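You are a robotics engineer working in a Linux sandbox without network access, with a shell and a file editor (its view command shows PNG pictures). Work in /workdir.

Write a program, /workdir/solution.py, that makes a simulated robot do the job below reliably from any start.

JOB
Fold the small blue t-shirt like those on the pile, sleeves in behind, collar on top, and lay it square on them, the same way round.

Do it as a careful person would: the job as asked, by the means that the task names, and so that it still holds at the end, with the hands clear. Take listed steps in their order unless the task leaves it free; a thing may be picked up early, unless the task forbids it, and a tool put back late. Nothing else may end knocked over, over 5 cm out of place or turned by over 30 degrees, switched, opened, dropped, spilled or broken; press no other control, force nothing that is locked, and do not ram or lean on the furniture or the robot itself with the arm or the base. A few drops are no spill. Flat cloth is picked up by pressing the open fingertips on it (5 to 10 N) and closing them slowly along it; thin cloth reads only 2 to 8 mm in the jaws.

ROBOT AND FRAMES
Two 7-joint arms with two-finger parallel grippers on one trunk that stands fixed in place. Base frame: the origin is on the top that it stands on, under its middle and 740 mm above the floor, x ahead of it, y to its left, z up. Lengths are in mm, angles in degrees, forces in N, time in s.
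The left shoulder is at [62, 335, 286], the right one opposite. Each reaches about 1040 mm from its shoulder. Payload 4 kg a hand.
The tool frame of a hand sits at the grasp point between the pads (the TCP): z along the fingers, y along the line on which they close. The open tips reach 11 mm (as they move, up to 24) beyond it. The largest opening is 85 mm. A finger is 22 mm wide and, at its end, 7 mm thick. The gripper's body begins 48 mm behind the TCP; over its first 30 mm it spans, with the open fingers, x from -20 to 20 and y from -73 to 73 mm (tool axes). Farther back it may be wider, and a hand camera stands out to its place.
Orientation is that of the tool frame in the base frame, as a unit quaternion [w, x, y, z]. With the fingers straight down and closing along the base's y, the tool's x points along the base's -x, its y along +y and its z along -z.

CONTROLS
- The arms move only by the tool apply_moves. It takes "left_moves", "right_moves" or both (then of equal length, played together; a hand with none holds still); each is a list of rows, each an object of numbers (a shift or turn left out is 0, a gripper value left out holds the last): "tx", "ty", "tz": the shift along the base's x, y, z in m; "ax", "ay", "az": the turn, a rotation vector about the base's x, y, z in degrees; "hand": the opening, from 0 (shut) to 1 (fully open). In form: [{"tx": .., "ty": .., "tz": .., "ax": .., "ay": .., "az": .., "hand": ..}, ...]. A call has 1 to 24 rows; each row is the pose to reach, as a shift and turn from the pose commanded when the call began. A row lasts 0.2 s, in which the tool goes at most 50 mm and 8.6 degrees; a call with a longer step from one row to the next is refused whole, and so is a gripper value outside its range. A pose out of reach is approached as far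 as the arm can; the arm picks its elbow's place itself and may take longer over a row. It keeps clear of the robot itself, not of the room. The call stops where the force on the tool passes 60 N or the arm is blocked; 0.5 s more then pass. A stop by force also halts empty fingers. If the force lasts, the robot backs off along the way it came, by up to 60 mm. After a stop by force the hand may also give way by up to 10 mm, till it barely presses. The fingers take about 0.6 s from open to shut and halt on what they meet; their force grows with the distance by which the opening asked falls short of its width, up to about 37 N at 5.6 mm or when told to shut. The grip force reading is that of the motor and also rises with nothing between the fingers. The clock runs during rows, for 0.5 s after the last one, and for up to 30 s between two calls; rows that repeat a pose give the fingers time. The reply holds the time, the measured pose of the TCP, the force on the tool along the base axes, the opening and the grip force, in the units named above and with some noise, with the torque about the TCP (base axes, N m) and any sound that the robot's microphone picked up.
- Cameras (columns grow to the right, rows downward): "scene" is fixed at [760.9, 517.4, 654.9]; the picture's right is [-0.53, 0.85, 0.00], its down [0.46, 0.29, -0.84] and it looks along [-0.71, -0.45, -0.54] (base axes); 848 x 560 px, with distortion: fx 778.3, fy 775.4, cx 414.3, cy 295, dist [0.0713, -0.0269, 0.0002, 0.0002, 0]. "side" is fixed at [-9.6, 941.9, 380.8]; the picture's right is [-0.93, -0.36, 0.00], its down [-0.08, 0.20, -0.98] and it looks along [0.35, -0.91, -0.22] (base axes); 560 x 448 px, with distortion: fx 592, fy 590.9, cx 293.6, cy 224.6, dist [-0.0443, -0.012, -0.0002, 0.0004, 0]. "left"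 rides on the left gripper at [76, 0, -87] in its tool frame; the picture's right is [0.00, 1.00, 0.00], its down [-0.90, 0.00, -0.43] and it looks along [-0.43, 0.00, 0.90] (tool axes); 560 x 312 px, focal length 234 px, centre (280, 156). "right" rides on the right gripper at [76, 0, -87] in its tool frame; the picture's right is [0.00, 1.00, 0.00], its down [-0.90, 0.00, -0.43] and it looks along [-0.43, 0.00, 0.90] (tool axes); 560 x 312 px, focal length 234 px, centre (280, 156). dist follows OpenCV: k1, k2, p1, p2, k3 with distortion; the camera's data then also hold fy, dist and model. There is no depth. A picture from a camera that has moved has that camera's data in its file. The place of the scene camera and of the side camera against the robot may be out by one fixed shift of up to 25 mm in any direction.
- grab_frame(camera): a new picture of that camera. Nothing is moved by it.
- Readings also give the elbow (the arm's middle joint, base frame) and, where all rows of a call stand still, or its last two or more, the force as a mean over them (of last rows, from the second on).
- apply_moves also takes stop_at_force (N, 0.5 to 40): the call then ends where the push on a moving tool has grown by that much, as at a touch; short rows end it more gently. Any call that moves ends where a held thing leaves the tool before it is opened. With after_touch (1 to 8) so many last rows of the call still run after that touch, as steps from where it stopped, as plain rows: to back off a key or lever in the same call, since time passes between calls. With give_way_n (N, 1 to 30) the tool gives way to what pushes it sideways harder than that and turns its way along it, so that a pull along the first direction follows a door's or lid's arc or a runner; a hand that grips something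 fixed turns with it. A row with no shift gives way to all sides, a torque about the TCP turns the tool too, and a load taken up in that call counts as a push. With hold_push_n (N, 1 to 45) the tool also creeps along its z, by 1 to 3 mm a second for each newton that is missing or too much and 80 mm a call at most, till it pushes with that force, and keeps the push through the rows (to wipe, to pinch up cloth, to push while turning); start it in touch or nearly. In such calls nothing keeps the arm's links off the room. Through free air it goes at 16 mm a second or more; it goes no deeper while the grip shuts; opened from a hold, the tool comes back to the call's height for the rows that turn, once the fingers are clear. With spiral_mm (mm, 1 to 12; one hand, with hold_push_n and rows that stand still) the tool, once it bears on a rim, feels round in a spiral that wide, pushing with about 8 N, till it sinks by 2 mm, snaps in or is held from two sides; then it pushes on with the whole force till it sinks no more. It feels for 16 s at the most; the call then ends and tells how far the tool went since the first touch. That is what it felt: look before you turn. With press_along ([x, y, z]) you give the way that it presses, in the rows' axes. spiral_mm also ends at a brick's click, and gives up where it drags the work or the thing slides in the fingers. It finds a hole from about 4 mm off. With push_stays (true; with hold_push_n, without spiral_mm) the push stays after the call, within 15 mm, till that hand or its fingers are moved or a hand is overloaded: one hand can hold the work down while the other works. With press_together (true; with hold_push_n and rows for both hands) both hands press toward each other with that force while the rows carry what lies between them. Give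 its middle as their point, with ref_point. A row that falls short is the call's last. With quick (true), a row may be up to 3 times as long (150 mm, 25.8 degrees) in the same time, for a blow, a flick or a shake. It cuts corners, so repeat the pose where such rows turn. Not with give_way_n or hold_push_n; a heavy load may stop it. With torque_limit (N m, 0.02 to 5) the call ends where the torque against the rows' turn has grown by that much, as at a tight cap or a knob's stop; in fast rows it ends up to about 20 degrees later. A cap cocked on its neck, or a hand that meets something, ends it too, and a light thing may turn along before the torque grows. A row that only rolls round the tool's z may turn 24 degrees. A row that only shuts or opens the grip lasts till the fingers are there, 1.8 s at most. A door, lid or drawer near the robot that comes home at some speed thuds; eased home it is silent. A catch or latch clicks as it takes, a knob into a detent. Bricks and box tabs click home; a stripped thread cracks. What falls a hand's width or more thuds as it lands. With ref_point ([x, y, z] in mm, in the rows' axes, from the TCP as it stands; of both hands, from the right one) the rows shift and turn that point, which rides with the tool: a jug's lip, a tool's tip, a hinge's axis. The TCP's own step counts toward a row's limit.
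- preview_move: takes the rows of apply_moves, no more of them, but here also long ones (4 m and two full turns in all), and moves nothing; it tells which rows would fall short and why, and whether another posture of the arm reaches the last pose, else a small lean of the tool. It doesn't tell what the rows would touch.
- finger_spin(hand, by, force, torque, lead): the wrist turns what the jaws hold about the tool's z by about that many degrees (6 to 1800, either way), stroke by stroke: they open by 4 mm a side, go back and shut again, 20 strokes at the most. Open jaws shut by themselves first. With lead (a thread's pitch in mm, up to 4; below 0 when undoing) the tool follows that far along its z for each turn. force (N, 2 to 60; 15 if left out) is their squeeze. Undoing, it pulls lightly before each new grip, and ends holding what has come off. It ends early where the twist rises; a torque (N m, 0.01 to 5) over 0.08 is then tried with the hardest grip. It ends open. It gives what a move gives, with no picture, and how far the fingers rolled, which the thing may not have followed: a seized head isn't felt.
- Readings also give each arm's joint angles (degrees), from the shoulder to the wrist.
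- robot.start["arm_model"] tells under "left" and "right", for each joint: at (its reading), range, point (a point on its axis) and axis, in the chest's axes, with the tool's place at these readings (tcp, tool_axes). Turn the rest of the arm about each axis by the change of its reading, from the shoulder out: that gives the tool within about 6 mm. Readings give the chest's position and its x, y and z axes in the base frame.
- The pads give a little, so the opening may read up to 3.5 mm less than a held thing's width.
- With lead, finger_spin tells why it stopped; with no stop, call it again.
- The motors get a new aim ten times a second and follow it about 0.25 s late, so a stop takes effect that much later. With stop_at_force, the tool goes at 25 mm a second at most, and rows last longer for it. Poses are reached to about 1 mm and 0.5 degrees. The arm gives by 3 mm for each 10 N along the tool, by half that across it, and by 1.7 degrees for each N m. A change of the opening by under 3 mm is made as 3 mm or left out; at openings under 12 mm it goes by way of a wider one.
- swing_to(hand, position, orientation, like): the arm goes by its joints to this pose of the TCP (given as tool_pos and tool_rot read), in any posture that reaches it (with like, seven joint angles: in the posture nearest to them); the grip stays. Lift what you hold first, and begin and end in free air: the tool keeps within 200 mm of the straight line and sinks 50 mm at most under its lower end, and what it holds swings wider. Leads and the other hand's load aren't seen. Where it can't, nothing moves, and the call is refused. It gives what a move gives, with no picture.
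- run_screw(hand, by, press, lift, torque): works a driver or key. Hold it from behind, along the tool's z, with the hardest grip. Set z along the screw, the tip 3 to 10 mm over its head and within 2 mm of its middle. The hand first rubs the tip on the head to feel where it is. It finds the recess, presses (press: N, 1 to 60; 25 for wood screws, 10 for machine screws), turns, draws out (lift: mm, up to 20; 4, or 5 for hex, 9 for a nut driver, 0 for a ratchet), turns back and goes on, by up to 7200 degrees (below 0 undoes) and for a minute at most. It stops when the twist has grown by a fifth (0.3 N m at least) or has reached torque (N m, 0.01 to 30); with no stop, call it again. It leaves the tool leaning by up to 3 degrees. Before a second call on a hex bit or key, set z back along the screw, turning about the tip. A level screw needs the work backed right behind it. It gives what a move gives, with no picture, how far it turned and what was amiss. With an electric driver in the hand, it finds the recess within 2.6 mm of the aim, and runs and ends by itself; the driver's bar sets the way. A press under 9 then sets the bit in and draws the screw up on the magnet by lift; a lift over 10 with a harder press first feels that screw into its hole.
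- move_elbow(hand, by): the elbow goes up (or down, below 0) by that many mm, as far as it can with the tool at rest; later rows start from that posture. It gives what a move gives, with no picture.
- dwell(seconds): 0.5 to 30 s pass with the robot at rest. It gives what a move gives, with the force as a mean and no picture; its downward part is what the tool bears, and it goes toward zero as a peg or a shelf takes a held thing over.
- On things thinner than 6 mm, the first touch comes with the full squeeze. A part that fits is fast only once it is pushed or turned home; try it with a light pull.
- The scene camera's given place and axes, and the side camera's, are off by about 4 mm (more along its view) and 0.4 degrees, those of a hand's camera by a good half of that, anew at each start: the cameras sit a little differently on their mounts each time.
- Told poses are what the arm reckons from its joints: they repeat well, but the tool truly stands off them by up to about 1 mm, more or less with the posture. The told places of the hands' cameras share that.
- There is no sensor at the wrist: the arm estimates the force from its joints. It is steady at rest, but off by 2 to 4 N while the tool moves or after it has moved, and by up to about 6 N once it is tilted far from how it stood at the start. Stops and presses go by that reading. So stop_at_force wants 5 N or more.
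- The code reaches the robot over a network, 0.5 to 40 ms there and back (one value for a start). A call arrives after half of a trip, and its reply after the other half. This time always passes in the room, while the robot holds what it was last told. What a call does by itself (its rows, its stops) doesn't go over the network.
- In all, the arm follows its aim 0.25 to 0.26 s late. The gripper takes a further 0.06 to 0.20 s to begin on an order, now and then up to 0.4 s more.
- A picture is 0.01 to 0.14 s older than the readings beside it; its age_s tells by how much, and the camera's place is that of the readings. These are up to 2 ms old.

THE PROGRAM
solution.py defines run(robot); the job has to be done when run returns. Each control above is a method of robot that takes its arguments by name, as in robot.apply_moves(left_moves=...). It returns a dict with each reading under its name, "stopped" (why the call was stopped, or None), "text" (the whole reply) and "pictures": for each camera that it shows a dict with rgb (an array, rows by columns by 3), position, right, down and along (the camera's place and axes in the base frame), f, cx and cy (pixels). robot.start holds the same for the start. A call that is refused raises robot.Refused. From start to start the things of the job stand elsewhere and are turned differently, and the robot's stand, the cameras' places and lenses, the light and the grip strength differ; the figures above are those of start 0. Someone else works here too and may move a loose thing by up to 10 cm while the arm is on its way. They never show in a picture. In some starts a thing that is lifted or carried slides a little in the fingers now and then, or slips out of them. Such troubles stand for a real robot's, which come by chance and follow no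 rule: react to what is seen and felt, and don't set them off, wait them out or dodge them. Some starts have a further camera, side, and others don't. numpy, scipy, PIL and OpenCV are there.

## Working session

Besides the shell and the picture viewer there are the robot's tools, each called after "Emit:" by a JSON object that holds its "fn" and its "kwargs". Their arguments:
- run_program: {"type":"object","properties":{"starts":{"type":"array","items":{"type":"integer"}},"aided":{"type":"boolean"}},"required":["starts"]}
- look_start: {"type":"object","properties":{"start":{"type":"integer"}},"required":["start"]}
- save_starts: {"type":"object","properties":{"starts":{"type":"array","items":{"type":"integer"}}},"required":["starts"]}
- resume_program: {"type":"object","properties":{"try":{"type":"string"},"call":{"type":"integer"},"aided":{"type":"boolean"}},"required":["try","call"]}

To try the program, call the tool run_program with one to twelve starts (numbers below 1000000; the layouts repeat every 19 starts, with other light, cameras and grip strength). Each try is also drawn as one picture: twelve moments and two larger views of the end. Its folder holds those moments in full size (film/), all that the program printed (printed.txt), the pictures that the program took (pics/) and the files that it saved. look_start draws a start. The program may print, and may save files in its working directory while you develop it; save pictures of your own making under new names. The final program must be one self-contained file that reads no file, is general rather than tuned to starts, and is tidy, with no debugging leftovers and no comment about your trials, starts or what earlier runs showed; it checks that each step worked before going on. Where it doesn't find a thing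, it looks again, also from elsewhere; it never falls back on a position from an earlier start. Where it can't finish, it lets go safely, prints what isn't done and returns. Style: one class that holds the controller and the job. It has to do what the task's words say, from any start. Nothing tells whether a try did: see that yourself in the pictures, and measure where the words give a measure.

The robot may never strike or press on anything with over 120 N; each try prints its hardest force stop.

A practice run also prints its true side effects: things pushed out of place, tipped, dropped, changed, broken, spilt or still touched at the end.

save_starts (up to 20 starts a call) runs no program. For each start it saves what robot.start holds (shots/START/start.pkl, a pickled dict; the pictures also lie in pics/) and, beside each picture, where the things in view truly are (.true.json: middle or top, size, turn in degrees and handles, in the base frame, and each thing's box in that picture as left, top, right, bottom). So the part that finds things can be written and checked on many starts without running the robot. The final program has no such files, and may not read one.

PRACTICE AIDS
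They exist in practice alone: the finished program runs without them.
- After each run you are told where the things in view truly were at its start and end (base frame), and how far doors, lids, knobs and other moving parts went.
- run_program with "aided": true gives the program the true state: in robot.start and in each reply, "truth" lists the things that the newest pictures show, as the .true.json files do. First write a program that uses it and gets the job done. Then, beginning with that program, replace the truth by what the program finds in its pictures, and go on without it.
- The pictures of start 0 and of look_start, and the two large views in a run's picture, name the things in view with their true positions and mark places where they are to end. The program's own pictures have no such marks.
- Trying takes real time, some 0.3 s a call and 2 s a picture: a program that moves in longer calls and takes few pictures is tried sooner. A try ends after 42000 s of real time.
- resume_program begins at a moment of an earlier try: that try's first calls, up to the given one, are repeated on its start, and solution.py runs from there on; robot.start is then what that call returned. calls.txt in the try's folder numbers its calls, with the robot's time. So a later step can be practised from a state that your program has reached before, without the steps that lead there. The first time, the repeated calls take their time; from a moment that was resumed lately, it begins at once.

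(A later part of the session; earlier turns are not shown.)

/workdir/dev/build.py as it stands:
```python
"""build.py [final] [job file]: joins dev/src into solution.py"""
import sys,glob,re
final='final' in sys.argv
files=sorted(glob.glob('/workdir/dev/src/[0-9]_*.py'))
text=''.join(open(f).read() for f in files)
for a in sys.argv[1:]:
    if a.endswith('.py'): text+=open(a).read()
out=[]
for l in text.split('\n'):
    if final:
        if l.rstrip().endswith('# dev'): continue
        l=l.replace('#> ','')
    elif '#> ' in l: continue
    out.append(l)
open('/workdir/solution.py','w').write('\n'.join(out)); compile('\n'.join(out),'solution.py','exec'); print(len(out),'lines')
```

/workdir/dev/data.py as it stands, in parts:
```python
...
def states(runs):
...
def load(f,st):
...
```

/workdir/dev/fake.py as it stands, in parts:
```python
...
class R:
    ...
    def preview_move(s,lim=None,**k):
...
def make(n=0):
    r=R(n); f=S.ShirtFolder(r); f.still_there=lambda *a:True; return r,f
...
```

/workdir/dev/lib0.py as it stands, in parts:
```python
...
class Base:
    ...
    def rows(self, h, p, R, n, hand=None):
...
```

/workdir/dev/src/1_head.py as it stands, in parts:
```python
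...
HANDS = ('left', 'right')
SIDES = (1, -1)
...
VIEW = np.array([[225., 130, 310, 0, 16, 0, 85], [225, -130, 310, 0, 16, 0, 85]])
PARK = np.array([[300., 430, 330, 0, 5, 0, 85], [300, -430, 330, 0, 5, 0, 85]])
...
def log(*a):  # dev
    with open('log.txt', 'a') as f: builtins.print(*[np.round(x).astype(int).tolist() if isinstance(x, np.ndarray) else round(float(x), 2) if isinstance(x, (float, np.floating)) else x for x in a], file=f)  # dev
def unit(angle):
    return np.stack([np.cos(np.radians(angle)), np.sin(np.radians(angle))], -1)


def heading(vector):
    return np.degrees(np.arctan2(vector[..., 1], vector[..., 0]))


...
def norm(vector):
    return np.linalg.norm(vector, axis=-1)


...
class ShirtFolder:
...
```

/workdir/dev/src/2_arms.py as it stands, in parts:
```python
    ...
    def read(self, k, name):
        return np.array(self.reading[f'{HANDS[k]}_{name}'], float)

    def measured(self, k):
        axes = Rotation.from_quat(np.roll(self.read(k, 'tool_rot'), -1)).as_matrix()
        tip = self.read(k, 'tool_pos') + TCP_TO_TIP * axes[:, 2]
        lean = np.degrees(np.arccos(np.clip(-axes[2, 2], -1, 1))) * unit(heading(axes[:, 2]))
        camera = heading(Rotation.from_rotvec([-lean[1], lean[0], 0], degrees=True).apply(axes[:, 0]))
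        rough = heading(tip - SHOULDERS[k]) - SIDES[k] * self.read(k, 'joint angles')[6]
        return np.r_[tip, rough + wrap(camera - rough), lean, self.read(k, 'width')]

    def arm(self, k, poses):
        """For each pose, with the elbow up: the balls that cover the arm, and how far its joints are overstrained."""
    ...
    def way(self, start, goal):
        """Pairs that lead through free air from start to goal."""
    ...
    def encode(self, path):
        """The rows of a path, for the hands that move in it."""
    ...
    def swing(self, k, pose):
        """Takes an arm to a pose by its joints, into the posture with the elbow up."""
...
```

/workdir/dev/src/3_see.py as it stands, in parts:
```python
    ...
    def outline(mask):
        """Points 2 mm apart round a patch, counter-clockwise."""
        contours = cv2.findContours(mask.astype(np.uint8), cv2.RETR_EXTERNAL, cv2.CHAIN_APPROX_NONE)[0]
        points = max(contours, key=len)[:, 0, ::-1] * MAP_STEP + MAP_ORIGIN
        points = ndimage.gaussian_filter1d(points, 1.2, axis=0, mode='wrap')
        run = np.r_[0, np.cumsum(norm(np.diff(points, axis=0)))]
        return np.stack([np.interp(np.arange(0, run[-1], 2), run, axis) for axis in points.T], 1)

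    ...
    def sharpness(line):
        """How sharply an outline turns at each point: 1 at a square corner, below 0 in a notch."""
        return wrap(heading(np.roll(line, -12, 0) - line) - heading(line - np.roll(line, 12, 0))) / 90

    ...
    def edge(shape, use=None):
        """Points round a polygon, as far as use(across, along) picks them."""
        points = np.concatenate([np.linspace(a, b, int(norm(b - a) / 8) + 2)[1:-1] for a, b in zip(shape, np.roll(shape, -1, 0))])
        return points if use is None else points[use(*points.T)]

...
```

```bash
cd /workdir; grep -l "leant on" runs/021*/log.txt; grep -h " el \[" runs/021*/log.txt | sed 's/.* el \[//' | awk -F, '$1<-120{n[int($1/20)*20]++} END{for(k in n)printf k":"n[k]" "}'
cd dev; cat > job_el.py <<'E'
def run(robot):
    f = ShirtFolder(robot)
    def up(k):
        f.reading = robot.move_elbow(hand=HANDS[k], by=150); log('up', k, f.reading['clock'], f.read(k, 'joint angles'), f.read(k, 'elbow'), f.arm(k, f.pair[k][None])[0][0, 14], f.measured(k) - f.pair[k])
    def go(goal):
        f.go(f.way(f.pair, goal))
        for k in (0, 1): log('at', k, f.reading['clock'], f.read(k, 'joint angles'), f.read(k, 'elbow')); up(k)
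    try:
        go(np.array([[220, s * 500, 360, 0, 0, 0, 85.] for s in SIDES]))
        go(VIEW)
        go(np.array([[216, 97, 200, -174, 0, 0, 42], [343, -107, 200, 14, -9, -2, 42.]]))
        go(VIEW)
        go(np.array([PARK[0], [162, 281, 117, 216, -17, 0, 36]]))
        log('pre', robot.preview_move(**f.encode([np.array([PARK[0], [162, 281, z, 216, -7, -5, 36]]) for z in (60, 4)]))['text'].replace('\n', ' '))
        log('pre', robot.preview_move(**f.encode([np.array([PARK[0], [100, 321, 60, 216, -7, -5, 36]])]))['text'].replace('\n', ' '))
    except Exception: log(traceback.format_exc()); print(traceback.format_exc()[-300:])
E
python3 build.py job_el.py
```

```text
runs/021_start16/log.txt
runs/021_start7/log.txt
-140:94 -220:1 -180:12 -200:3 -120:19 -160:71 973 lines
```

Emit:
{"fn": "run_program", "kwargs": {"starts": [4], "aided": true}}

```text
start 4: the program ran to its end; ended at 38 s after 17 calls; force stops 0; side effects: none; picture: runs/022_start4/film.png
truly, at the start (base frame, mm): small blue t-shirt middle [261.0, 206.0, 26.0], its own corners (two of the hem, then the upper outer ends) [[242.0, 210.0, 1.0], [284.0, 158.0, 1.0], [310.0, 125.0, 5.0], [185.0, 270.0, 1.0]], the middle of its top edge [277.0, 92.0, 1.0], 23% lying open; folded old t-shirt middle [164.0, 520.0, 31.0], turned 91.0 degrees; folded old t-shirt middle [165.0, 528.0, 10.0], turned 89.0 degrees
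truly, at the end (base frame, mm): small blue t-shirt middle [261.0, 206.0, 26.0], its own corners (two of the hem, then the upper outer ends) [[242.0, 210.0, 1.0], [284.0, 158.0, 1.0], [310.0, 125.0, 5.0], [185.0, 270.0, 1.0]], the middle of its top edge [277.0, 92.0, 1.0], 23% lying open; folded old t-shirt middle [164.0, 520.0, 31.0], turned 91.0 degrees; folded old t-shirt middle [165.0, 528.0, 10.0], turned 89.0 degrees
```

```bash
cd /workdir; grep -E "^(up|at|pre|     !)" runs/022*/log.txt | sed 's/, / /g' | cut -c1-330
```

```text
at 0 4.5 [5 -17 36 103 10 90 30] [-56 346 690]
up 0 6.0 [-16 -13 23 103 5 89 38] [-32 311 696] [5 271 699] [0 0 0 0 0 0 0]
at 1 6.0 [8 -17 38 103 10 90 29] [-59 -354 689]
up 1 7.3 [-6 -14 30 103 7 90 35] [-42 -325 694] [5 -271 699] [1 1 0 0 0 0 0]
at 0 9.2 [-22 -32 -49 114 -17 74 -23] [-155 252 639]
up 0 12.1 [43 -14 -20 114 10 71 -65] [-10 403 694] [28 419 696] [0 0 0 0 0 0 0]
at 1 12.1 [-14 -28 -48 114 -13 72 -30] [-137 -287 655]
up 1 14.2 [25 -15 -32 114 5 70 -57] [-42 -384 691] [28 -419 696] [1 0 0 0 0 0 0]
at 0 18.3 [161 -28 81 122 31 66 80] [246 383 660]
up 0 20.3 [157 -6 98 123 7 57 112] [100 333 705] [70 315 707] [0 0 0 0 0 0 0]
at 1 20.3 [18 20 -23 100 4 69 -28] [200 -291 681]
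up 1 21.1 [18 20 -23 100 4 69 -28] [200 -291 681] [171 -252 684] [0 0 1 0 0 0 0]
at 0 24.5 [137 51 142 116 -32 90 8] [-168 92 548]
up 0 26.7 [174 27 139 116 -9 72 -32] [-134 293 658] [28 419 696] [0 0 0 0 0 0 0]
at 1 26.7 [25 -16 -32 114 6 70 -58] [-42 -384 690]
up 1 28.7 [59 -13 -8 115 14 72 -71] [16 -414 696] [28 -419 696] [0 0 1 0 0 0 0]
at 0 32.8 [116 14 156 108 -9 81 42] [31 232 694]
up 0 34.5 [142 11 175 108 -4 79 34] [6 265 699] [-11 296 700] [0 0 1 0 0 0 0]
at 1 34.5 [51 78 -93 51 66 96 111] [329 -20 378]
up 1 37.7 [64 56 -22 52 1 77 139] [220 -19 520] [167 -4 530] [0 0 1 0 0 0 0]
pre right hand would fall short: row 1 2 (row 1: the arm would meet the other arm; short by 39.0 mm and 8.0 degrees; another posture of the arm reaches the last pose)
pre right hand would fall short: row 1 (row 1: the arm would meet the other arm; short by 87.0 mm and 11.0 degrees; no clear posture reaches the last pose from here)
```

```bash
cd /workdir/dev; cat > t9.py <<'E'
from data import *
import itertools,pickle
from scipy import ndimage
r,f=make(0); S.log=lambda *a:0; rows=[]
def seam(edge,shade):
    inward=S.unit(S.heading(ndimage.gaussian_filter1d(np.gradient(edge,axis=0),6,axis=0))+90)
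    P=((edge[:,None]+inward[:,None]*np.arange(4.,32)[:,None]-[-130,-750])/1.5).astype(np.float32)
    s=ndimage.uniform_filter1d(cv2.remap(shade,P[...,1],P[...,0],cv2.INTER_LINEAR),15,axis=0)
    dips=np.minimum(s[:,:-8],s[:,8:])-s[:,4:-4]
    return dips
for st in states(['021']):
    if st['own'] is None or st['op']=='fold' or st['prev']=='fold' or st['area']<42000: continue
    load(f,st); im=f.image; b,g,rr=cv2.split(im.astype(int)); drawn=((rr>200)&(g>200)&(b<120)).sum()>600
    shade=np.log(im.astype(np.float32).sum(2)+10)
    line=f.outline(f.cloth); sh=f.sharpness(line)
    cs=np.flatnonzero((sh>.35)&(sh==ndimage.maximum_filter1d(sh,21,mode='wrap')))
    for i,j in itertools.permutations(cs,2):
        e=np.roll(line,-i,0)[:(j-i)%len(line)+1]; ch=S.norm(line[j]-line[i])
        if not 190<ch<350 or 2*len(e)>1.35*ch: continue
        aside=(e-e[0])@S.unit(S.heading(e[-1]-e[0])+90)
        d=S.cdist(line[[i,j]],st['own'][:2,:2]); lab=min(max(d[0,0],d[1,1]),max(d[0,1],d[1,0]))<40
        dips=seam(e[10:-10],shade); m=dips.max(1)
        rows.append((lab,st['s'],st['n'],st['area']//1000,int(f.motif.sum()*4>500),round(ch),round(aside.min()),round(aside.max()),round(min(sh[i],sh[j]),2),round(np.mean(m>.02),2),round(np.mean((m>.02)&(m<.12)),2),8+int(np.argmax(np.median(dips,0))),round(float(np.median(dips,0).max()),3)))
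for x in rows:
    if x[0] and x[3]<118: print(*x[1:])
neg=np.array([x[5:] for x in rows if not x[0]],float); print(len(neg)); print(np.percentile(neg,[10,50,75,90,97],axis=0).round(3))
E
python3 t9.py
```

```text
0 4 110 0 206 -3 14 0.59 0.46 0.46 20 -0.004
0 8 84 0 275 -10 11 0.87 0.77 0.69 27 -0.011
0 9 103 1 242 -28 29 0.83 0.72 0.72 12 -0.007
0 9 103 1 231 -28 0 0.7 0.92 0.92 12 0.027
0 10 108 1 246 -2 0 0.69 1.0 0.86 17 0.09
0 11 87 1 263 -10 0 0.83 0.82 0.68 10 0.015
1 6 111 1 301 -10 2 0.85 1.0 0.75 19 0.077
2 7 97 0 287 -22 0 0.8 0.98 0.97 13 -0.004
3 3 59 0 269 -48 0 0.44 0.71 0.58 16 -0.005
4 6 111 0 280 -30 0 0.41 0.72 0.37 13 0.013
4 7 99 0 299 -5 4 0.83 1.0 0.63 18 0.095
4 8 115 0 281 -4 2 0.81 1.0 0.49 16 0.111
5 2 62 0 200 -1 14 0.72 1.0 0.72 15 0.101
5 2 62 0 218 -15 10 0.72 0.94 0.73 15 0.097
5 3 54 0 259 -20 0 0.53 1.0 0.7 17 0.039
6 16 112 1 292 -7 3 0.56 0.9 0.88 11 0.026
7 16 91 1 285 -51 0 0.6 0.91 0.88 14 0.033
8 2 53 0 265 -41 2 0.37 0.59 0.51 13 -0.005
8 11 102 0 308 -29 0 0.81 1.0 0.07 12 0.129
8 12 94 1 272 -3 1 0.89 1.0 0.38 13 0.066
9 4 102 0 241 -1 29 0.7 0.85 0.85 23 -0.009
9 4 102 0 265 -12 22 0.7 0.77 0.77 23 -0.007
9 16 54 0 251 -25 0 0.53 0.87 0.87 12 0.018
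9 16 54 0 229 -7 9 0.52 0.96 0.96 12 0.018
11 15 104 1 267 -25 0 0.48 0.68 0.68 9 0.001
11 16 108 0 251 -3 27 0.72 0.9 0.69 21 0.005
11 17 112 1 266 -13 0 0.53 0.93 0.79 8 0.027
16 3 48 0 203 -30 3 0.41 0.62 0.47 27 -0.024
16 16 99 1 271 -33 0 0.74 0.31 0.31 24 -0.013
16 16 99 1 244 -11 0 0.37 0.18 0.18 27 -0.011
798
[[207.   -64.     0.     0.38   0.13   0.12  12.    -0.02]
 [268.   -25.     3.     0.57   0.38   0.36  19.    -0.01]
 [304.    -8.    15.     0.67   0.56   0.52  24.    -0.  ]
 [330.    -2.    29.3    0.78   0.74   0.66  27.     0.  ]
 [344.    -1.    43.     0.9    0.91   0.8   27.     0.02]]
```

```bash
cd /workdir/dev; wc -l src/*; cat src/1_head.py src/2_arms.py
```

```text
   87 src/1_head.py
  209 src/2_arms.py
  157 src/3_see.py
  148 src/4_carry.py
  168 src/5_spread.py
   67 src/6_fold.py
  104 src/7_pile.py
   18 src/9_job.py
  958 total
"""Folds the blue t-shirt and lays it on the pile of folded ones.

The shirt is spread out face down, both sides are folded in with their sleeves, the collar half is
folded over the hem half, and the packet is carried to the pile. Every step is planned from new
pictures of the hand cameras and checked in the next ones.

Lengths are in mm, angles in degrees. A hand's pose is a vector of seven numbers: the place of its
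shut fingertips (x, y, z), the heading on which its camera stands out, the lean of its fingers
toward x and y, and its opening. A pair holds the poses of the left and the right hand.
"""
import itertools
import builtins, time, traceback  # dev

import cv2
import numpy as np
from scipy import ndimage
from scipy.optimize import least_squares
from scipy.spatial.distance import cdist
from scipy.spatial.transform import Rotation

# The robot.
HANDS = ('left', 'right')
SIDES = (1, -1)
SHOULDERS = np.array([[60., 330, 286], [60, -330, 286]])
UPPER_ARM, FOREARM, WRIST_TO_TIP, TCP_TO_TIP = 421, 314, 334, 24
HAND_BALLS = np.array([  # x, y, z from the fingertips, radius, growth of y with the opening
    [0, 6, -20, 13, .5], [0, -6, -20, 13, -.5], [0, 25, -79, 24, .25], [0, -25, -79, 24, -.25],
    [0, 0, -134, 44, 0], [-38, 0, -129, 26, 0], [76, 0, -111, 24, 0], [48, 0, -170, 36, 0],
    [0, 0, -195, 42, 0], [0, 0, -260, 45, 0], [0, 0, -334, 55, 0]])
RADII = np.r_[HAND_BALLS[:, 3], 48, 48, 48, 60, 52, 52, 52, 52]
MAST = (([0, 0, 0], [0, 0, 40], 52), ([-75, 0, 80], [45, 0, 80], 40), ([0, 0, 100], [-190, 0, 800], 22))
VIEW = np.array([[225., 130, 310, 0, 16, 0, 85], [225, -130, 310, 0, 16, 0, 85]])
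PARK = np.array([[300., 430, 330, 0, 5, 0, 85], [300, -430, 330, 0, 5, 0, 85]])
MOST_CARRIES = 16
UNUSABLE = 60  # the cost from which a pose is not used

# The map of the table, and the part of it that the hands work on.
MAP_ORIGIN, MAP_SHAPE, MAP_STEP = np.array([-240., -800]), (380, 800), 2.
NEAR_X, FAR_X = -80, 388

# The shirt: across from its middle, and along from its hem.
HALF_WIDTH, LENGTH, ARMPIT, MOTIF = 157, 437, 240, 279
BODY = np.array([[-157., 0], [157, 0], [157, 391], [52, 434], [0, 426], [-52, 434], [-157, 391]])


def log(*a):  # dev
    with open('log.txt', 'a') as f: builtins.print(*[np.round(x).astype(int).tolist() if isinstance(x, np.ndarray) else round(float(x), 2) if isinstance(x, (float, np.floating)) else x for x in a], file=f)  # dev
def unit(angle):
    return np.stack([np.cos(np.radians(angle)), np.sin(np.radians(angle))], -1)


def heading(vector):
    return np.degrees(np.arctan2(vector[..., 1], vector[..., 0]))


def wrap(angle):
    return (angle + 180) % 360 - 180


def norm(vector):
    return np.linalg.norm(vector, axis=-1)


def placed(points, frame):
    """Points given across and along a frame (x, y, heading), on the table."""
    return frame[:2] + np.asarray(points) @ unit(frame[2] - np.array([90, 0]))


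def within(places, frame):
    """Places on the table, across and along a frame."""
    return (places - frame[:2]) @ unit(frame[2] - np.array([90, 0])).T


class ShirtFolder:
    def __init__(self, robot):
        self.robot = robot
        self.reading = robot.start
        self.pair = np.array([self.measured(k) for k in (0, 1)])
        self.grid = np.stack(np.indices(MAP_SHAPE), -1) * MAP_STEP + MAP_ORIGIN
        self.pictures = []
        self.cloth = self.depth = self.motif = None
        self.pile = self.pile_height = self.width = self.length = None
        self.released = None
        self.carries = self.misses = 0
        self.chance = np.random.default_rng(0)
        self.t0 = time.time(); self.shots = 0; self.marks = []  # dev

    # ------------------------------------------------------------------ the arms' geometry

    @staticmethod
    def rotation(pose):
        lean = np.stack([pose[..., 5], -pose[..., 4], 0 * pose[..., 4]], -1)
        down = 180 * np.concatenate([unit(pose[..., 3] / 2), 0 * pose[..., :1]], -1)
        return Rotation.from_rotvec(lean, degrees=True) * Rotation.from_rotvec(down, degrees=True)

    def tool_point(self, pose):
        return pose[:3] - self.rotation(pose).apply([0, 0, TCP_TO_TIP])

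    def read(self, k, name):
        return np.array(self.reading[f'{HANDS[k]}_{name}'], float)

    def measured(self, k):
        axes = Rotation.from_quat(np.roll(self.read(k, 'tool_rot'), -1)).as_matrix()
        tip = self.read(k, 'tool_pos') + TCP_TO_TIP * axes[:, 2]
        lean = np.degrees(np.arccos(np.clip(-axes[2, 2], -1, 1))) * unit(heading(axes[:, 2]))
        camera = heading(Rotation.from_rotvec([-lean[1], lean[0], 0], degrees=True).apply(axes[:, 0]))
        rough = heading(tip - SHOULDERS[k]) - SIDES[k] * self.read(k, 'joint angles')[6]
        return np.r_[tip, rough + wrap(camera - rough), lean, self.read(k, 'width')]

    def arm(self, k, poses):
        """For each pose, with the elbow up: the balls that cover the arm, and how far its joints are overstrained."""
        axes = self.rotation(poses).as_matrix()
        fingers = axes[:, :, 2]
        wrist = poses[:, :3] - WRIST_TO_TIP * fingers
        span = wrist - SHOULDERS[k]
        radius, reach, out = norm(span[:, :2]), norm(span), unit(heading(span))
        rise = np.arctan2(span[:, 2], radius) + np.arccos(
            np.clip((reach ** 2 + UPPER_ARM ** 2 - FOREARM ** 2) / (2 * reach * UPPER_ARM), -1, 1))
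        elbow = SHOULDERS[k] + UPPER_ARM * np.c_[out * np.cos(rise)[:, None], np.sin(rise)]
        fore = (wrist - elbow) / norm(wrist - elbow)[:, None]
        in_tool = np.einsum('ni,nij->nj', fore, axes)
        bend = np.degrees(np.arccos(np.clip(in_tool[:, 2], -1, 1)))
        flex = np.degrees(np.arcsin(np.clip((np.cross(fore, fingers)[:, :2] * unit(heading(span) + 90)).sum(1), -1, 1)))
        rough = poses[:, 3] - heading(span)
        roll = rough + wrap(heading(in_tool) - rough)
        strain = np.maximum(0, [254 - reach, reach - 712, 70 - radius, 4 * (bend - 110), 4 * (10 - flex),
                                4 * (abs(roll) - 160), 4 * (abs(heading(span)) - 150)]).sum(0)
        local = HAND_BALLS[:, :3] + poses[:, 6, None, None] * np.outer(HAND_BALLS[:, 4], [0, 1, 0])
        links = [wrist + (elbow - wrist) * t for t in (.25, .5, .75, 1)]
        links += [elbow + (SHOULDERS[k] - elbow) * t for t in (.2, .4, .6, .8)]
        hand = poses[:, None, :3] + np.einsum('nij,nmj->nmi', axes, local)
        return np.concatenate([hand, np.stack(links, 1)], 1), strain

    @staticmethod
    def room(k, balls):
        """The least distance of an arm from the mast, the arms' feet, the table and the wall."""
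        def gaps(start, end, radius):
            start, way = np.array(start, float), np.subtract(end, start)
            along = np.clip((balls - start) @ way / (way @ way), 0, 1)
            return norm(balls - start - along[..., None] * way) - radius - RADII

        found = [gaps(*part).min(1) for part in MAST]
        for j, top in enumerate(SHOULDERS):
            count = len(HAND_BALLS) if j == k else len(RADII)
            found.append(gaps(top * [1, 1, 0], top, 50)[:, :count].min(1))
            found.append(gaps(top - [0, 0, 10], top, 72)[:, :count].min(1))
        found.append((balls[:, 4:, 2] - RADII[4:]).min(1))
        found.append((510 - balls[..., 0] - RADII).min(1))
        found.append((balls[..., 0] - RADII + 280).min(1))
        return np.min(found, 0)

    @staticmethod
    def crowding(gap):
        return (np.maximum(0, 22 - gap) / 7) ** 2 + 10 * np.maximum(0, 5 - gap)

    def choose(self, options):
        """Picks the cheapest pair from each hand's (poses, costs). Returns its cost and the pair."""
        kept = []
        for k, (poses, costs) in enumerate(options):
            balls, strain = self.arm(k, poses)
            costs = costs + 6 * strain + self.crowding(self.room(k, balls))
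            order = np.argsort(costs)
            order = np.r_[order[:20], order[20:120:4]]
            kept.append((poses[order], costs[order], balls[order]))
        for count in (1, None):
            (left, left_costs, left_balls), (right, right_costs, right_balls) = ([a[:count] for a in b] for b in kept)
            gap = cdist(left_balls.reshape(-1, 3), right_balls.reshape(-1, 3)).reshape(len(left), -1, len(right), len(RADII))
            between = self.crowding(((gap - RADII).min(3) - RADII[:, None]).min(1))
            if not between.any():
                break
        crossed = abs(wrap(heading(left[0] - right[0]) - 90)) > 115
        total = left_costs[:, None] + right_costs + between + UNUSABLE * crossed
        i, j = np.unravel_index(np.argmin(total), total.shape)
        return total[i, j], np.array([left[i], right[j]])

    def leaned(self, pair):
        """The pair with the fingers leaned as little away from the wish as reach and room allow, and its cost."""
        changes = np.array(list(itertools.product(range(-45, 46, 5), repeat=2)), float)
        costs = (norm(changes) / 20) ** 2
        return self.choose([(pose + np.pad(changes, ((0, 0), (4, 1))), costs) for pose in pair])

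    def way(self, start, goal):
        """Pairs that lead through free air from start to goal."""
        change = goal - start
        count = int(max(norm(change[:, :3]).max() / 110, abs(change[:, 3]).max() / 44)) + 1
        apart = min(norm(pair[0, :2] - pair[1, :2]) for pair in (start, goal))
        path = []
        for step in range(1, count):
            pair = start + change * step / count
            between = pair[0, :2] - pair[1, :2]
            pair[:, :2] += np.outer(SIDES, between) * max(0, min(apart, 300) / norm(between) - 1) / 2
            path.append(self.leaned(pair)[1])
        return path + [goal]

    # ------------------------------------------------------------------ moving

    def encode(self, path):
        """The rows of a path, for the hands that move in it."""
        moves = {}
        for k, start in enumerate(self.pair):
            if all(np.allclose(pair[k], start) for pair in path):
                continue
            rows, opening = [], start[6]
            for pair in path:
                shift = (self.tool_point(pair[k]) - self.tool_point(start)) / 1000
                turn = (self.rotation(pair[k]) * self.rotation(start).inv()).as_rotvec(degrees=True)
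                rows.append(dict(zip(('tx', 'ty', 'tz', 'ax', 'ay', 'az'), np.r_[shift, turn].tolist())))
                if pair[k, 6] != opening:
                    opening = pair[k, 6]
                    rows[-1]['hand'] = float(np.clip(opening / 85, 0, 1))
            moves[HANDS[k] + '_moves'] = rows
        return moves

    def in_rows(self, path, stride):
        rows, at = [], self.pair
        for goal in path:
            change = goal - at
            count = int(max(norm(change[:, :3]).max() / stride, norm(change[:, 3:6]).max() / 22)) + 1
            rows += [np.c_[(at + change * step / count)[:, :6], goal[:, 6]] for step in range(1, count + 1)]
            at = goal
        return rows

    def clear(self, path):
        """Tells whether the arms keep clear of each other and of the room along a path."""
        rows = np.array(self.in_rows(path, 25))
        left, right = (self.arm(k, rows[:, k])[0] for k in (0, 1))
        between = norm(left[:, :, None] - right[:, None]) - RADII - RADII[:, None]
        log('   gaps', between.min(), self.room(0, left).min(), self.room(1, right).min())  # dev
        return min(between.min(), self.room(0, left).min(), self.room(1, right).min()) > 0

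    def reachable(self, path):
        """Tells whether the arms' joints can follow a path."""
        picked = [path[i] for i in np.unique(np.linspace(0, len(path) - 1, 24).round().astype(int))]
        try:
            text = self.robot.preview_move(**self.encode(picked))['text']
        except self.robot.Refused:
            log('   preview refused', traceback.format_exc()[-200:])  # dev
            return False
        if 'short' in text: log('   preview', len(picked), text[:260])  # dev
        return 'short' not in text

    def go(self, path, stride=100.):
        """Plays a path at stride mm a row. Tells whether the hands got to its end."""
        rows = self.in_rows(path, stride)
        for first in range(0, len(rows), 24):
            part = rows[first:first + 24]
            moves = self.encode(part)
            if not moves:
                continue
            steps = np.diff([self.pair] + part, axis=0)
            quick = norm(steps[..., :3]).max() > 45 or norm(steps[..., 3:6]).max() > 7.5
            self.reading = self.robot.apply_moves(**moves, **({'quick': True} if quick else {}))
            self.pair = part[-1].copy()
            self.report(len(part))  # dev
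            arrived = not self.reading['stopped']
            for k in (0, 1):
                pose = self.measured(k)
                off = norm(pose[:3] - self.pair[k, :3]) > 14 or norm(pose[3:6] - self.pair[k, 3:6]) > 6
                if off or self.reading['stopped'] or f'{HANDS[k]} hand out of reach' in self.reading['text']:
                    self.pair[k, :6] = pose[:6]
                    self.pair[k, 6] = pose[6] if self.reading['stopped'] else self.pair[k, 6]
                arrived = arrived and not off
            if not arrived:
                return False
        return True

    def report(self, n):  # dev
        r = self.reading; log(f"  [{r['clock']:.1f}] rows {n} real {time.time() - self.t0:.0f}", r['stopped'] or '')  # dev
        for k in (0, 1): log('     ', HANDS[k][0], self.pair[k], 'err', (self.measured(k) - self.pair[k])[:4], 'F', self.read(k, 'wrist_force'), 'w', r[HANDS[k] + '_width'], 'q', self.read(k, 'joint angles'), 'el', self.read(k, 'elbow'))  # dev
        for l in r['text'].split('\n'):  # dev
            if l and not l.startswith(('left_', 'right_', 'chest', 'clock', 'stopped', 'hardest', 'stops so')) and 'joints allow' not in l: log('     !', l[:250])  # dev
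    def swing(self, k, pose):
        """Takes an arm to a pose by its joints, into the posture with the elbow up."""
        out = heading(pose[:3] - self.rotation(pose).apply([0, 0, WRIST_TO_TIP]) - SHOULDERS[k])
        like = np.array([-SIDES[k] * out, -10, 0, 110, 0, 65, -SIDES[k] * (pose[3] - out)])
        try:
            self.reading = self.robot.swing_to(hand=HANDS[k], position=self.tool_point(pose).tolist(), like=like.tolist(),
                                               orientation=np.roll(self.rotation(pose).as_quat(), 1).tolist())
        except self.robot.Refused:
            log('   swing refused', traceback.format_exc()[-200:])  # dev
            return
        self.pair[k] = self.measured(k)
        self.report('swing')  # dev

    def travel(self, goal):
        """Takes the empty hands to a pair in free air, and untwists an arm whose elbow has wandered."""
        if not self.go(self.way(self.pair, goal)):
            for k in np.argsort(-self.pair[:, 1] * SIDES):
                self.swing(k, PARK[k])
            self.go(self.way(self.pair, goal))
        for k in (0, 1):
            if abs(self.read(k, 'joint angles')[2]) > 40:
                self.swing(k, goal[k] + [0, 0, 30, 0, 0, 0, 0])
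        if not self.go([goal]):
            raise RuntimeError('the arms do not get where they should')
```

```bash
cd /workdir/dev; cat src/3_see.py src/4_carry.py
```

```text
    # ------------------------------------------------------------------ seeing

    def picture(self, k):
        """A picture of a hand's camera, with its blueness, its redness and the part not hidden by the fingers."""
        reply = self.robot.grab_frame(camera=HANDS[k]); self.truth = reply.get('truth'); picture = dict(reply['pictures'][HANDS[k]])  # dev
        #> picture = dict(self.robot.grab_frame(camera=HANDS[k])['pictures'][HANDS[k]])
        red, green, blue = cv2.split(cv2.GaussianBlur(picture['rgb'].astype(np.float32), (0, 0), .8))
        rows, columns = np.indices(red.shape)
        free = rows < 165
        if self.pair[k, 6] > 80:
            aside = abs(columns - picture['cx'])
            free = (rows < 190) | (aside < 77) & (rows < 298) | (rows < 165 + .4 * aside) & (aside > 130)
        picture.update(blue=(blue - red) / (blue + red + 30), red=(red - green) / (red + green + 30),
                       free=free.astype(np.float32), shade=np.log(picture['rgb'].astype(np.float32).sum(2) + 10))
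        return picture

    @staticmethod
    def sample(picture, layer, places, height):
        """A layer of a picture at places (rows by columns by x, y) of a level plane."""
        rays = np.concatenate([places, np.full_like(places[..., :1], height)], -1) - picture['position']
        scale = picture['f'] / np.maximum(rays @ picture['along'], 1)
        columns = picture['cx'] - .5 + rays @ picture['right'] * scale
        rows = picture['cy'] - .5 + rays @ picture['down'] * scale
        return cv2.remap(picture[layer], columns.astype(np.float32), rows.astype(np.float32), cv2.INTER_LINEAR)

    def mosaic(self, pictures, layer, places, height):
        """A layer at places, each from the nearest camera that sees it. Not a number where none does."""
        values, nearest = np.full(places.shape[:2], np.nan), np.full(places.shape[:2], np.inf)
        for picture in pictures:
            distance = norm(places - picture['position'][:2]) / picture['position'][2]
            use = (self.sample(picture, 'free', places, height) > .99) & (distance < nearest)
            values[use], nearest[use] = self.sample(picture, layer, places, height)[use], distance[use]
        return values

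    def patch(self, values, sure, edge):
        """The largest patch on the table whose values pass sure, out to where they fall below edge."""
        core = ndimage.binary_opening(values > sure, iterations=2)
        labels, count = ndimage.label(ndimage.binary_dilation(core, iterations=4) & (values > edge))
        sizes = ndimage.sum(self.grid[..., 0] < FAR_X + 20, labels, np.arange(1, count + 1))
        if count == 0 or sizes.max() * MAP_STEP ** 2 < 5000:
            return np.zeros(MAP_SHAPE, bool)
        return labels == np.argmax(sizes) + 1

    def map_cloth(self, pictures, height):
        """Maps the shirt, how deep each place lies inside it, and its motif. Tells whether all of it is seen."""
        blue = self.mosaic(pictures, 'blue', self.grid, height)
        self.pictures = pictures
        self.cloth = ndimage.binary_fill_holes(self.patch(blue, .19, .11))
        inside, outside = (ndimage.distance_transform_edt(mask) for mask in (self.cloth, ~self.cloth))
        self.depth = MAP_STEP * ndimage.gaussian_filter(np.where(self.cloth, inside - .5, .5 - outside), .7)
        self.motif = (self.depth > 6) & (blue < 0)
        return self.cloth.any() and np.isnan(blue[ndimage.binary_dilation(self.cloth, iterations=2)]).sum() < 25

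    def look(self, height=5.):
        """Maps the shirt from above, with more views as long as part of it is hidden."""
        pictures = []
        for shift in ([0, 0, 0, 0, 0], [-40, 20, 90, -15, -22], [80, 230, 100, 0, -12], [40, 330, 130, 20, -22]):
            x, y, z, turn, lean = shift
            self.travel(VIEW + [[x, side * y, z, side * turn, lean, 0, 0] for side in SIDES])
            pictures += [self.picture(k) for k in (0, 1)]
            if self.map_cloth(pictures, height):
                break
        self.snap(height)  # dev
        if not self.cloth.any():
            raise RuntimeError('the blue shirt is not to be seen')

    def snap(self, height=5.):  # dev
        self.shots += 1; log('LOOK', self.shots, 'area', int(self.cloth.sum() * 4), 'motif', int(self.motif.sum() * 4), 'clock', self.reading['clock'])  # dev
        log('   truth', [str(t)[:330] for t in self.truth or [] if 'blue' in str(t)])  # dev
        G = np.stack(np.indices((400, 1000)), -1) * 1.5 + [-130, -750]  # dev
        ps = [dict(p, **{str(c): p['rgb'][..., c].astype(np.float32) for c in range(3)}) for p in self.pictures]  # dev
        self.image = np.nan_to_num(np.stack([self.mosaic(ps, str(c), G, height) for c in (2, 1, 0)], -1)).astype(np.uint8); self.mark([])  # dev
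    def mark(self, points, colour=(0, 0, 255), text='', line=False):  # dev
        P = ((np.reshape(points, (-1, 2)) - [-130, -750]) / 1.5)[:, ::-1].round().astype(np.int32)  # dev
        if line: cv2.polylines(self.image, [P], True, colour, 1)  # dev
        for p in P[:0 if line else None]: cv2.circle(self.image, tuple(map(int, p)), 4, colour, -1)  # dev
        if text: cv2.putText(self.image, text, (400, 50), 0, 1, colour, 2)  # dev
        cv2.imwrite(f'look{self.shots:02d}.jpg', self.image)  # dev
    @staticmethod
    def at(layer, places):
        """A map's values at places."""
        index = np.round((np.asarray(places) - MAP_ORIGIN) / MAP_STEP).astype(int)
        return layer[tuple(np.moveaxis(np.clip(index, 0, np.subtract(MAP_SHAPE, 1)), -1, 0))]

    @staticmethod
    def outline(mask):
        """Points 2 mm apart round a patch, counter-clockwise."""
        contours = cv2.findContours(mask.astype(np.uint8), cv2.RETR_EXTERNAL, cv2.CHAIN_APPROX_NONE)[0]
        points = max(contours, key=len)[:, 0, ::-1] * MAP_STEP + MAP_ORIGIN
        points = ndimage.gaussian_filter1d(points, 1.2, axis=0, mode='wrap')
        run = np.r_[0, np.cumsum(norm(np.diff(points, axis=0)))]
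        return np.stack([np.interp(np.arange(0, run[-1], 2), run, axis) for axis in points.T], 1)

    @staticmethod
    def sharpness(line):
        """How sharply an outline turns at each point: 1 at a square corner, below 0 in a notch."""
        return wrap(heading(np.roll(line, -12, 0) - line) - heading(line - np.roll(line, 12, 0))) / 90

    def off_pile(self, places):
        """How far places lie outside the pile's outline."""
        return (abs(within(places, self.pile)) - [self.width / 2, self.length / 2]).max(-1)

    def workable(self, places):
        """Tells for each place whether the bare table bears a pinch there."""
        return (places[..., 0] >= NEAR_X) & (places[..., 0] <= FAR_X) & (self.off_pile(places) > 40)

    def inset(self, point, depth):
        """The nearest workable place that lies so deep inside the shirt."""
        places = self.grid[self.depth >= depth]
        places = places[self.workable(places)]
        if not len(places):
            raise RuntimeError('the shirt lies out of reach')
        return places[np.argmin(norm(places - point))]

    def span(self, start, end, depth):
        """The first and the last place on a line that lie so deep inside the shirt."""
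        line = np.linspace(start, end, int(norm(end - start)))
        inside = line[self.at(self.depth, line) >= depth]
        if not len(inside):
            raise RuntimeError('the shirt is not where it was seen')
        return inside[[0, -1]]

    def still_there(self, k, height):
        """Tells whether the shirt lies under a hovering hand as the map has it."""
        places = self.pair[k, :2] + np.stack(np.indices((61, 61)), -1) * 2. - 60
        blue = self.mosaic([self.picture(k)], 'blue', places, height)
        depth = self.at(self.depth, places)
        wrong = (blue > .19) & (depth < -12) | (blue < .05) & (depth > 12) & ~self.at(self.motif, places)
        log('   hover wrong', int(wrong.sum()))  # dev
        return wrong.sum() < 250

    @staticmethod
    def edge(shape, use=None):
        """Points round a polygon, as far as use(across, along) picks them."""
        points = np.concatenate([np.linspace(a, b, int(norm(b - a) / 8) + 2)[1:-1] for a, b in zip(shape, np.roll(shape, -1, 0))])
        return points if use is None else points[use(*points.T)]

    def misfit(self, points, frame):
        """How deep points given in a frame lie inside the shirt."""
        index = (placed(points, frame) - MAP_ORIGIN) / MAP_STEP
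        return ndimage.map_coordinates(self.depth, index.T, order=1, mode='nearest')

    def fit(self, points, frame, scales=(20, 3)):
        """The frame nearby that lays the points on the shirt's outline."""
        def misfit(change):
            return self.misfit(points, frame + change / [1, 1, 3])

        for scale in scales:
            frame = frame + least_squares(misfit, np.zeros(3), loss='cauchy', f_scale=scale).x / [1, 1, 3]
        return frame

    def locate(self, shape, angle, use=None):
        """The frame of a shirt of that shape, which points roughly along a heading and may lie anywhere."""
        frame = np.r_[self.grid[self.cloth].mean(0), angle]
        frame[:2] = placed(-(shape.min(0) + shape.max(0)) / 2, frame)
        return self.fit(self.edge(shape, use), frame)

    # ------------------------------------------------------------------ pinching, carrying, letting go

    @staticmethod
    def touching(poses, height):
        """The poses, set so high that the lowest edge of the fingertips is at that height."""
        poses = np.array(poses)
        half = poses[..., 6] / 2
        along, across = (abs(np.sin(np.radians((poses[..., 4:6] * unit(poses[..., 3] + turn)).sum(-1)))) for turn in (0, 90))
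        poses[..., 2] = height + 11 * along + (half + 6) * across - 57 + np.sqrt(57 ** 2 - (half - 6.2) ** 2)
        return poses

    def pinches(self, grip, camera, opening, height):
        """Poses that pinch at a grip with both fingertips level, and their costs."""
        place, _, turns = grip
        turn, lean = (a.ravel() for a in np.meshgrid(np.unique(np.r_[np.linspace(*turns, 5), 0]), np.arange(-30, 37, 3.)))
        toward = unit(camera + turn)
        poses = np.c_[place + toward * np.clip(lean / 2, -5, 5)[:, None], 0 * turn, camera + turn,
                      toward * lean[:, None], 0 * turn + opening]
        return self.touching(poses, height), (turn / 25) ** 2 + (lean / 10) ** 2

    def plan(self, hands, grasp, cameras, route, twist):
        """The pairs that carry the grips along a route from a grasp, and the worst cost among them."""
        route = np.concatenate([grasp[None, hands, :3], route])
        turns = np.linspace(0, twist or 0, len(route))
        if len(hands) == 2:
            turns = np.unwrap(heading(route[:, 0] - route[:, 1]), period=360)
        pair, path, worst = grasp, [], 0
        for points, turn in zip(route[1:], turns[1:] - turns[0]):
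            pair = pair.copy()
            out = heading(points - SHOULDERS[hands])
            wish = np.clip(cameras + turn, out - 150, out + 150)
            fade = np.exp(-norm(points - pair[hands, :3]) / 120)[:, None]
            pair[hands] = np.c_[points, wish, pair[hands, 4:6] * fade, 0 * wish]
            cost, pair = self.leaned(pair)
            if twist is not None:
                cost += (((wish - cameras - turn) / 15) ** 2).sum()
            pair[hands, 2] = self.touching(pair[hands], points[:, 2])[:, 2]
            path.append(pair)
            worst = max(worst, cost)
            if worst > UNUSABLE:
                break
        return worst, path

    def plans(self, grips, routes, opening, height, twist):
        """All usable ways to take the grips along one of the routes, the best first."""
        found = []
        for hands in map(list, itertools.permutations((0, 1), len(grips))):
            ways = []
            for k, (place, inward, _) in zip(hands, grips):
                out = heading(place - SHOULDERS[k, :2])
                ways.append([c for c in wrap(inward) + np.arange(-450, 451, 180) if abs(c - out) < 200])
            for cameras in itertools.product(*ways):
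                options = [(PARK[k][None], np.zeros(1)) for k in (0, 1)]
                for k, grip, camera in zip(hands, grips, cameras):
                    options[k] = self.pinches(grip, camera, opening, height)
                cost, grasp = self.choose(options)
                for extra, route in routes if cost < UNUSABLE else ():
                    worst, path = self.plan(hands, grasp, np.array(cameras), np.array(route, float), twist)
                    if worst < UNUSABLE:
                        found.append((cost + worst + extra, hands, grasp, path))
        return sorted(found, key=lambda plan: plan[0])

    @staticmethod
    def changed(pair, hands, shift=(0, 0), up=0., opening=None):
        pair = pair.copy()
        pair[hands, :2] += shift
        pair[hands, 2] += up
        if opening is not None:
            pair[hands, 6] = opening
        return pair

    def holding(self):
        return [k for k in (0, 1) if self.pair[k, 6] < 25 and .7 < self.read(k, 'width') < 25]

    def carry(self, grips, routes, stroke=36., opening=36., height=0., stride=60., twist=0.):
        """Pinches the shirt at one or two grips, takes them along the best route, and strokes the pinched cloth flat.

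        A grip is a place, the heading into the cloth, and the range by which the jaws may be turned from it. A route
        is an extra cost and a list of the fingertips' places. twist is the turn of a single hand on the way, or None
        where it does not matter. Returns None where no plan is in reach, else whether the carry ran to its end.
        """
        if self.carries >= MOST_CARRIES:
            raise RuntimeError('it does not come to lie smooth')
        refusals = 0
        t = time.time(); found = self.plans(grips, routes, opening, height, twist)  # dev
        log('  carry', [np.round(g[0]).tolist() for g in grips], 'plans', [(round(float(p[0]), 1), p[1]) for p in found[:6]], 'took', time.time() - t)  # dev
        for _, hands, grasp, path in found:  # dev
        #> for _, hands, grasp, path in self.plans(grips, routes, opening, height, twist):
            hover = self.leaned(self.changed(grasp, hands, up=115))[1]
            inward = np.array([grip[1] for grip in grips])
            inward += wrap(2 * (grasp[hands, 3] + 90 - inward)) / 2
            onward = -stroke * unit(inward + path[-1][hands, 3] - grasp[hands, 3])
            opened = self.changed(path[-1], hands, 11 / stroke * onward, opening=22)
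            stroked = self.leaned(self.changed(path[-1], hands, onward, opening=22))[1]
            leave = [opened, stroked, self.changed(stroked, hands, up=35, opening=40)]
            leave.append(self.leaned(self.changed(stroked, hands, up=125, opening=40))[1])
            if self.clear(self.way(self.pair, hover) + [grasp] + path + leave):
                self.travel(hover)
                if self.reachable([grasp] + path + leave[1:]):
                    break
                refusals += 1
                if refusals > 8:
                    return None
        else:
            return None
        self.mark([g[0] for g in grips]); self.mark(path[-1][hands, :2], (0, 255, 0))  # dev
        self.carries += 1
        self.misses += 1
        if not all(self.still_there(k, height + 5) for k in hands):
            return False
        pinch = [self.changed(grasp, hands, up=up) for up in (55, 12, 0)]
        for shift, left in ((.25, .5), (.5, .2)):
            pinch.append(self.changed(grasp, hands, shift * opening * unit(inward), opening=left * opening))
            pinch[-1][hands] = self.touching(pinch[-1][hands], height)
        if not (self.go(pinch + [self.changed(pinch[-1], hands, opening=0)], 65)
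                and self.go(path[:1], stride) and self.holding() == sorted(hands)):
            return self.let_go()
        if not self.go(path[1:] + path[-1:], stride):
            done = np.argmin([norm(pair[hands, :3] - self.pair[hands, :3]).sum() for pair in path])
            if done < len(path) / 2 or norm(self.pair[hands, :3] - path[-1][hands, :3]).max() > 90:
                self.go(list(itertools.takewhile(lambda pair: abs(pair[hands, 1]).max() > 190, path[done::-1])), stride)
                return self.let_go()
            self.go(path[done:], stride)
        self.released, self.misses = path[-1][hands, :2].mean(0), 0
        return self.go(leave, 50) or self.let_go()

    def let_go(self):
        """After a miss or a slip: lays down what is still held, well on the table, and lifts the open hands."""
        held = self.holding()
        log('  LET GO', held)  # dev
        empty = [k for k in (0, 1) if k not in held]
        self.go([self.changed(self.pair, empty, up=8, opening=40)])
        self.go([self.leaned(self.changed(self.pair, empty, up=np.maximum(0, 130 - self.pair[empty, 2])))[1]])
        if len(held) == 1 and self.pair[held[0], 2] > 100:
            k, goal = held[0], PARK.copy()
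            goal[k] = np.r_[self.pair[k, :6], 0]
            self.go(self.way(self.pair, self.leaned(goal)[1]))
            goal[k, 0], goal[k, 3] = 260, -SIDES[k] * 45
            self.go(self.way(self.pair, self.leaned(goal)[1]), 70)
            goal[k, 1:3] = goal[k, 1] - np.sign(goal[k, 1]) * min(goal[k, 2], abs(goal[k, 1]) + 180), 20
            self.go(self.way(self.pair, self.leaned(goal)[1]), 70)
        elif held:
            goal = self.changed(self.pair, held, up=np.minimum(0, 70 - self.pair[held, 2]), opening=0)
            self.go(self.way(self.pair, self.leaned(goal)[1]), 70)
        self.go([self.changed(self.pair, held, up=4, opening=50)])
        self.go([self.leaned(self.changed(self.pair, held, up=np.maximum(0, 160 - self.pair[held, 2])))[1]])
        return False
```

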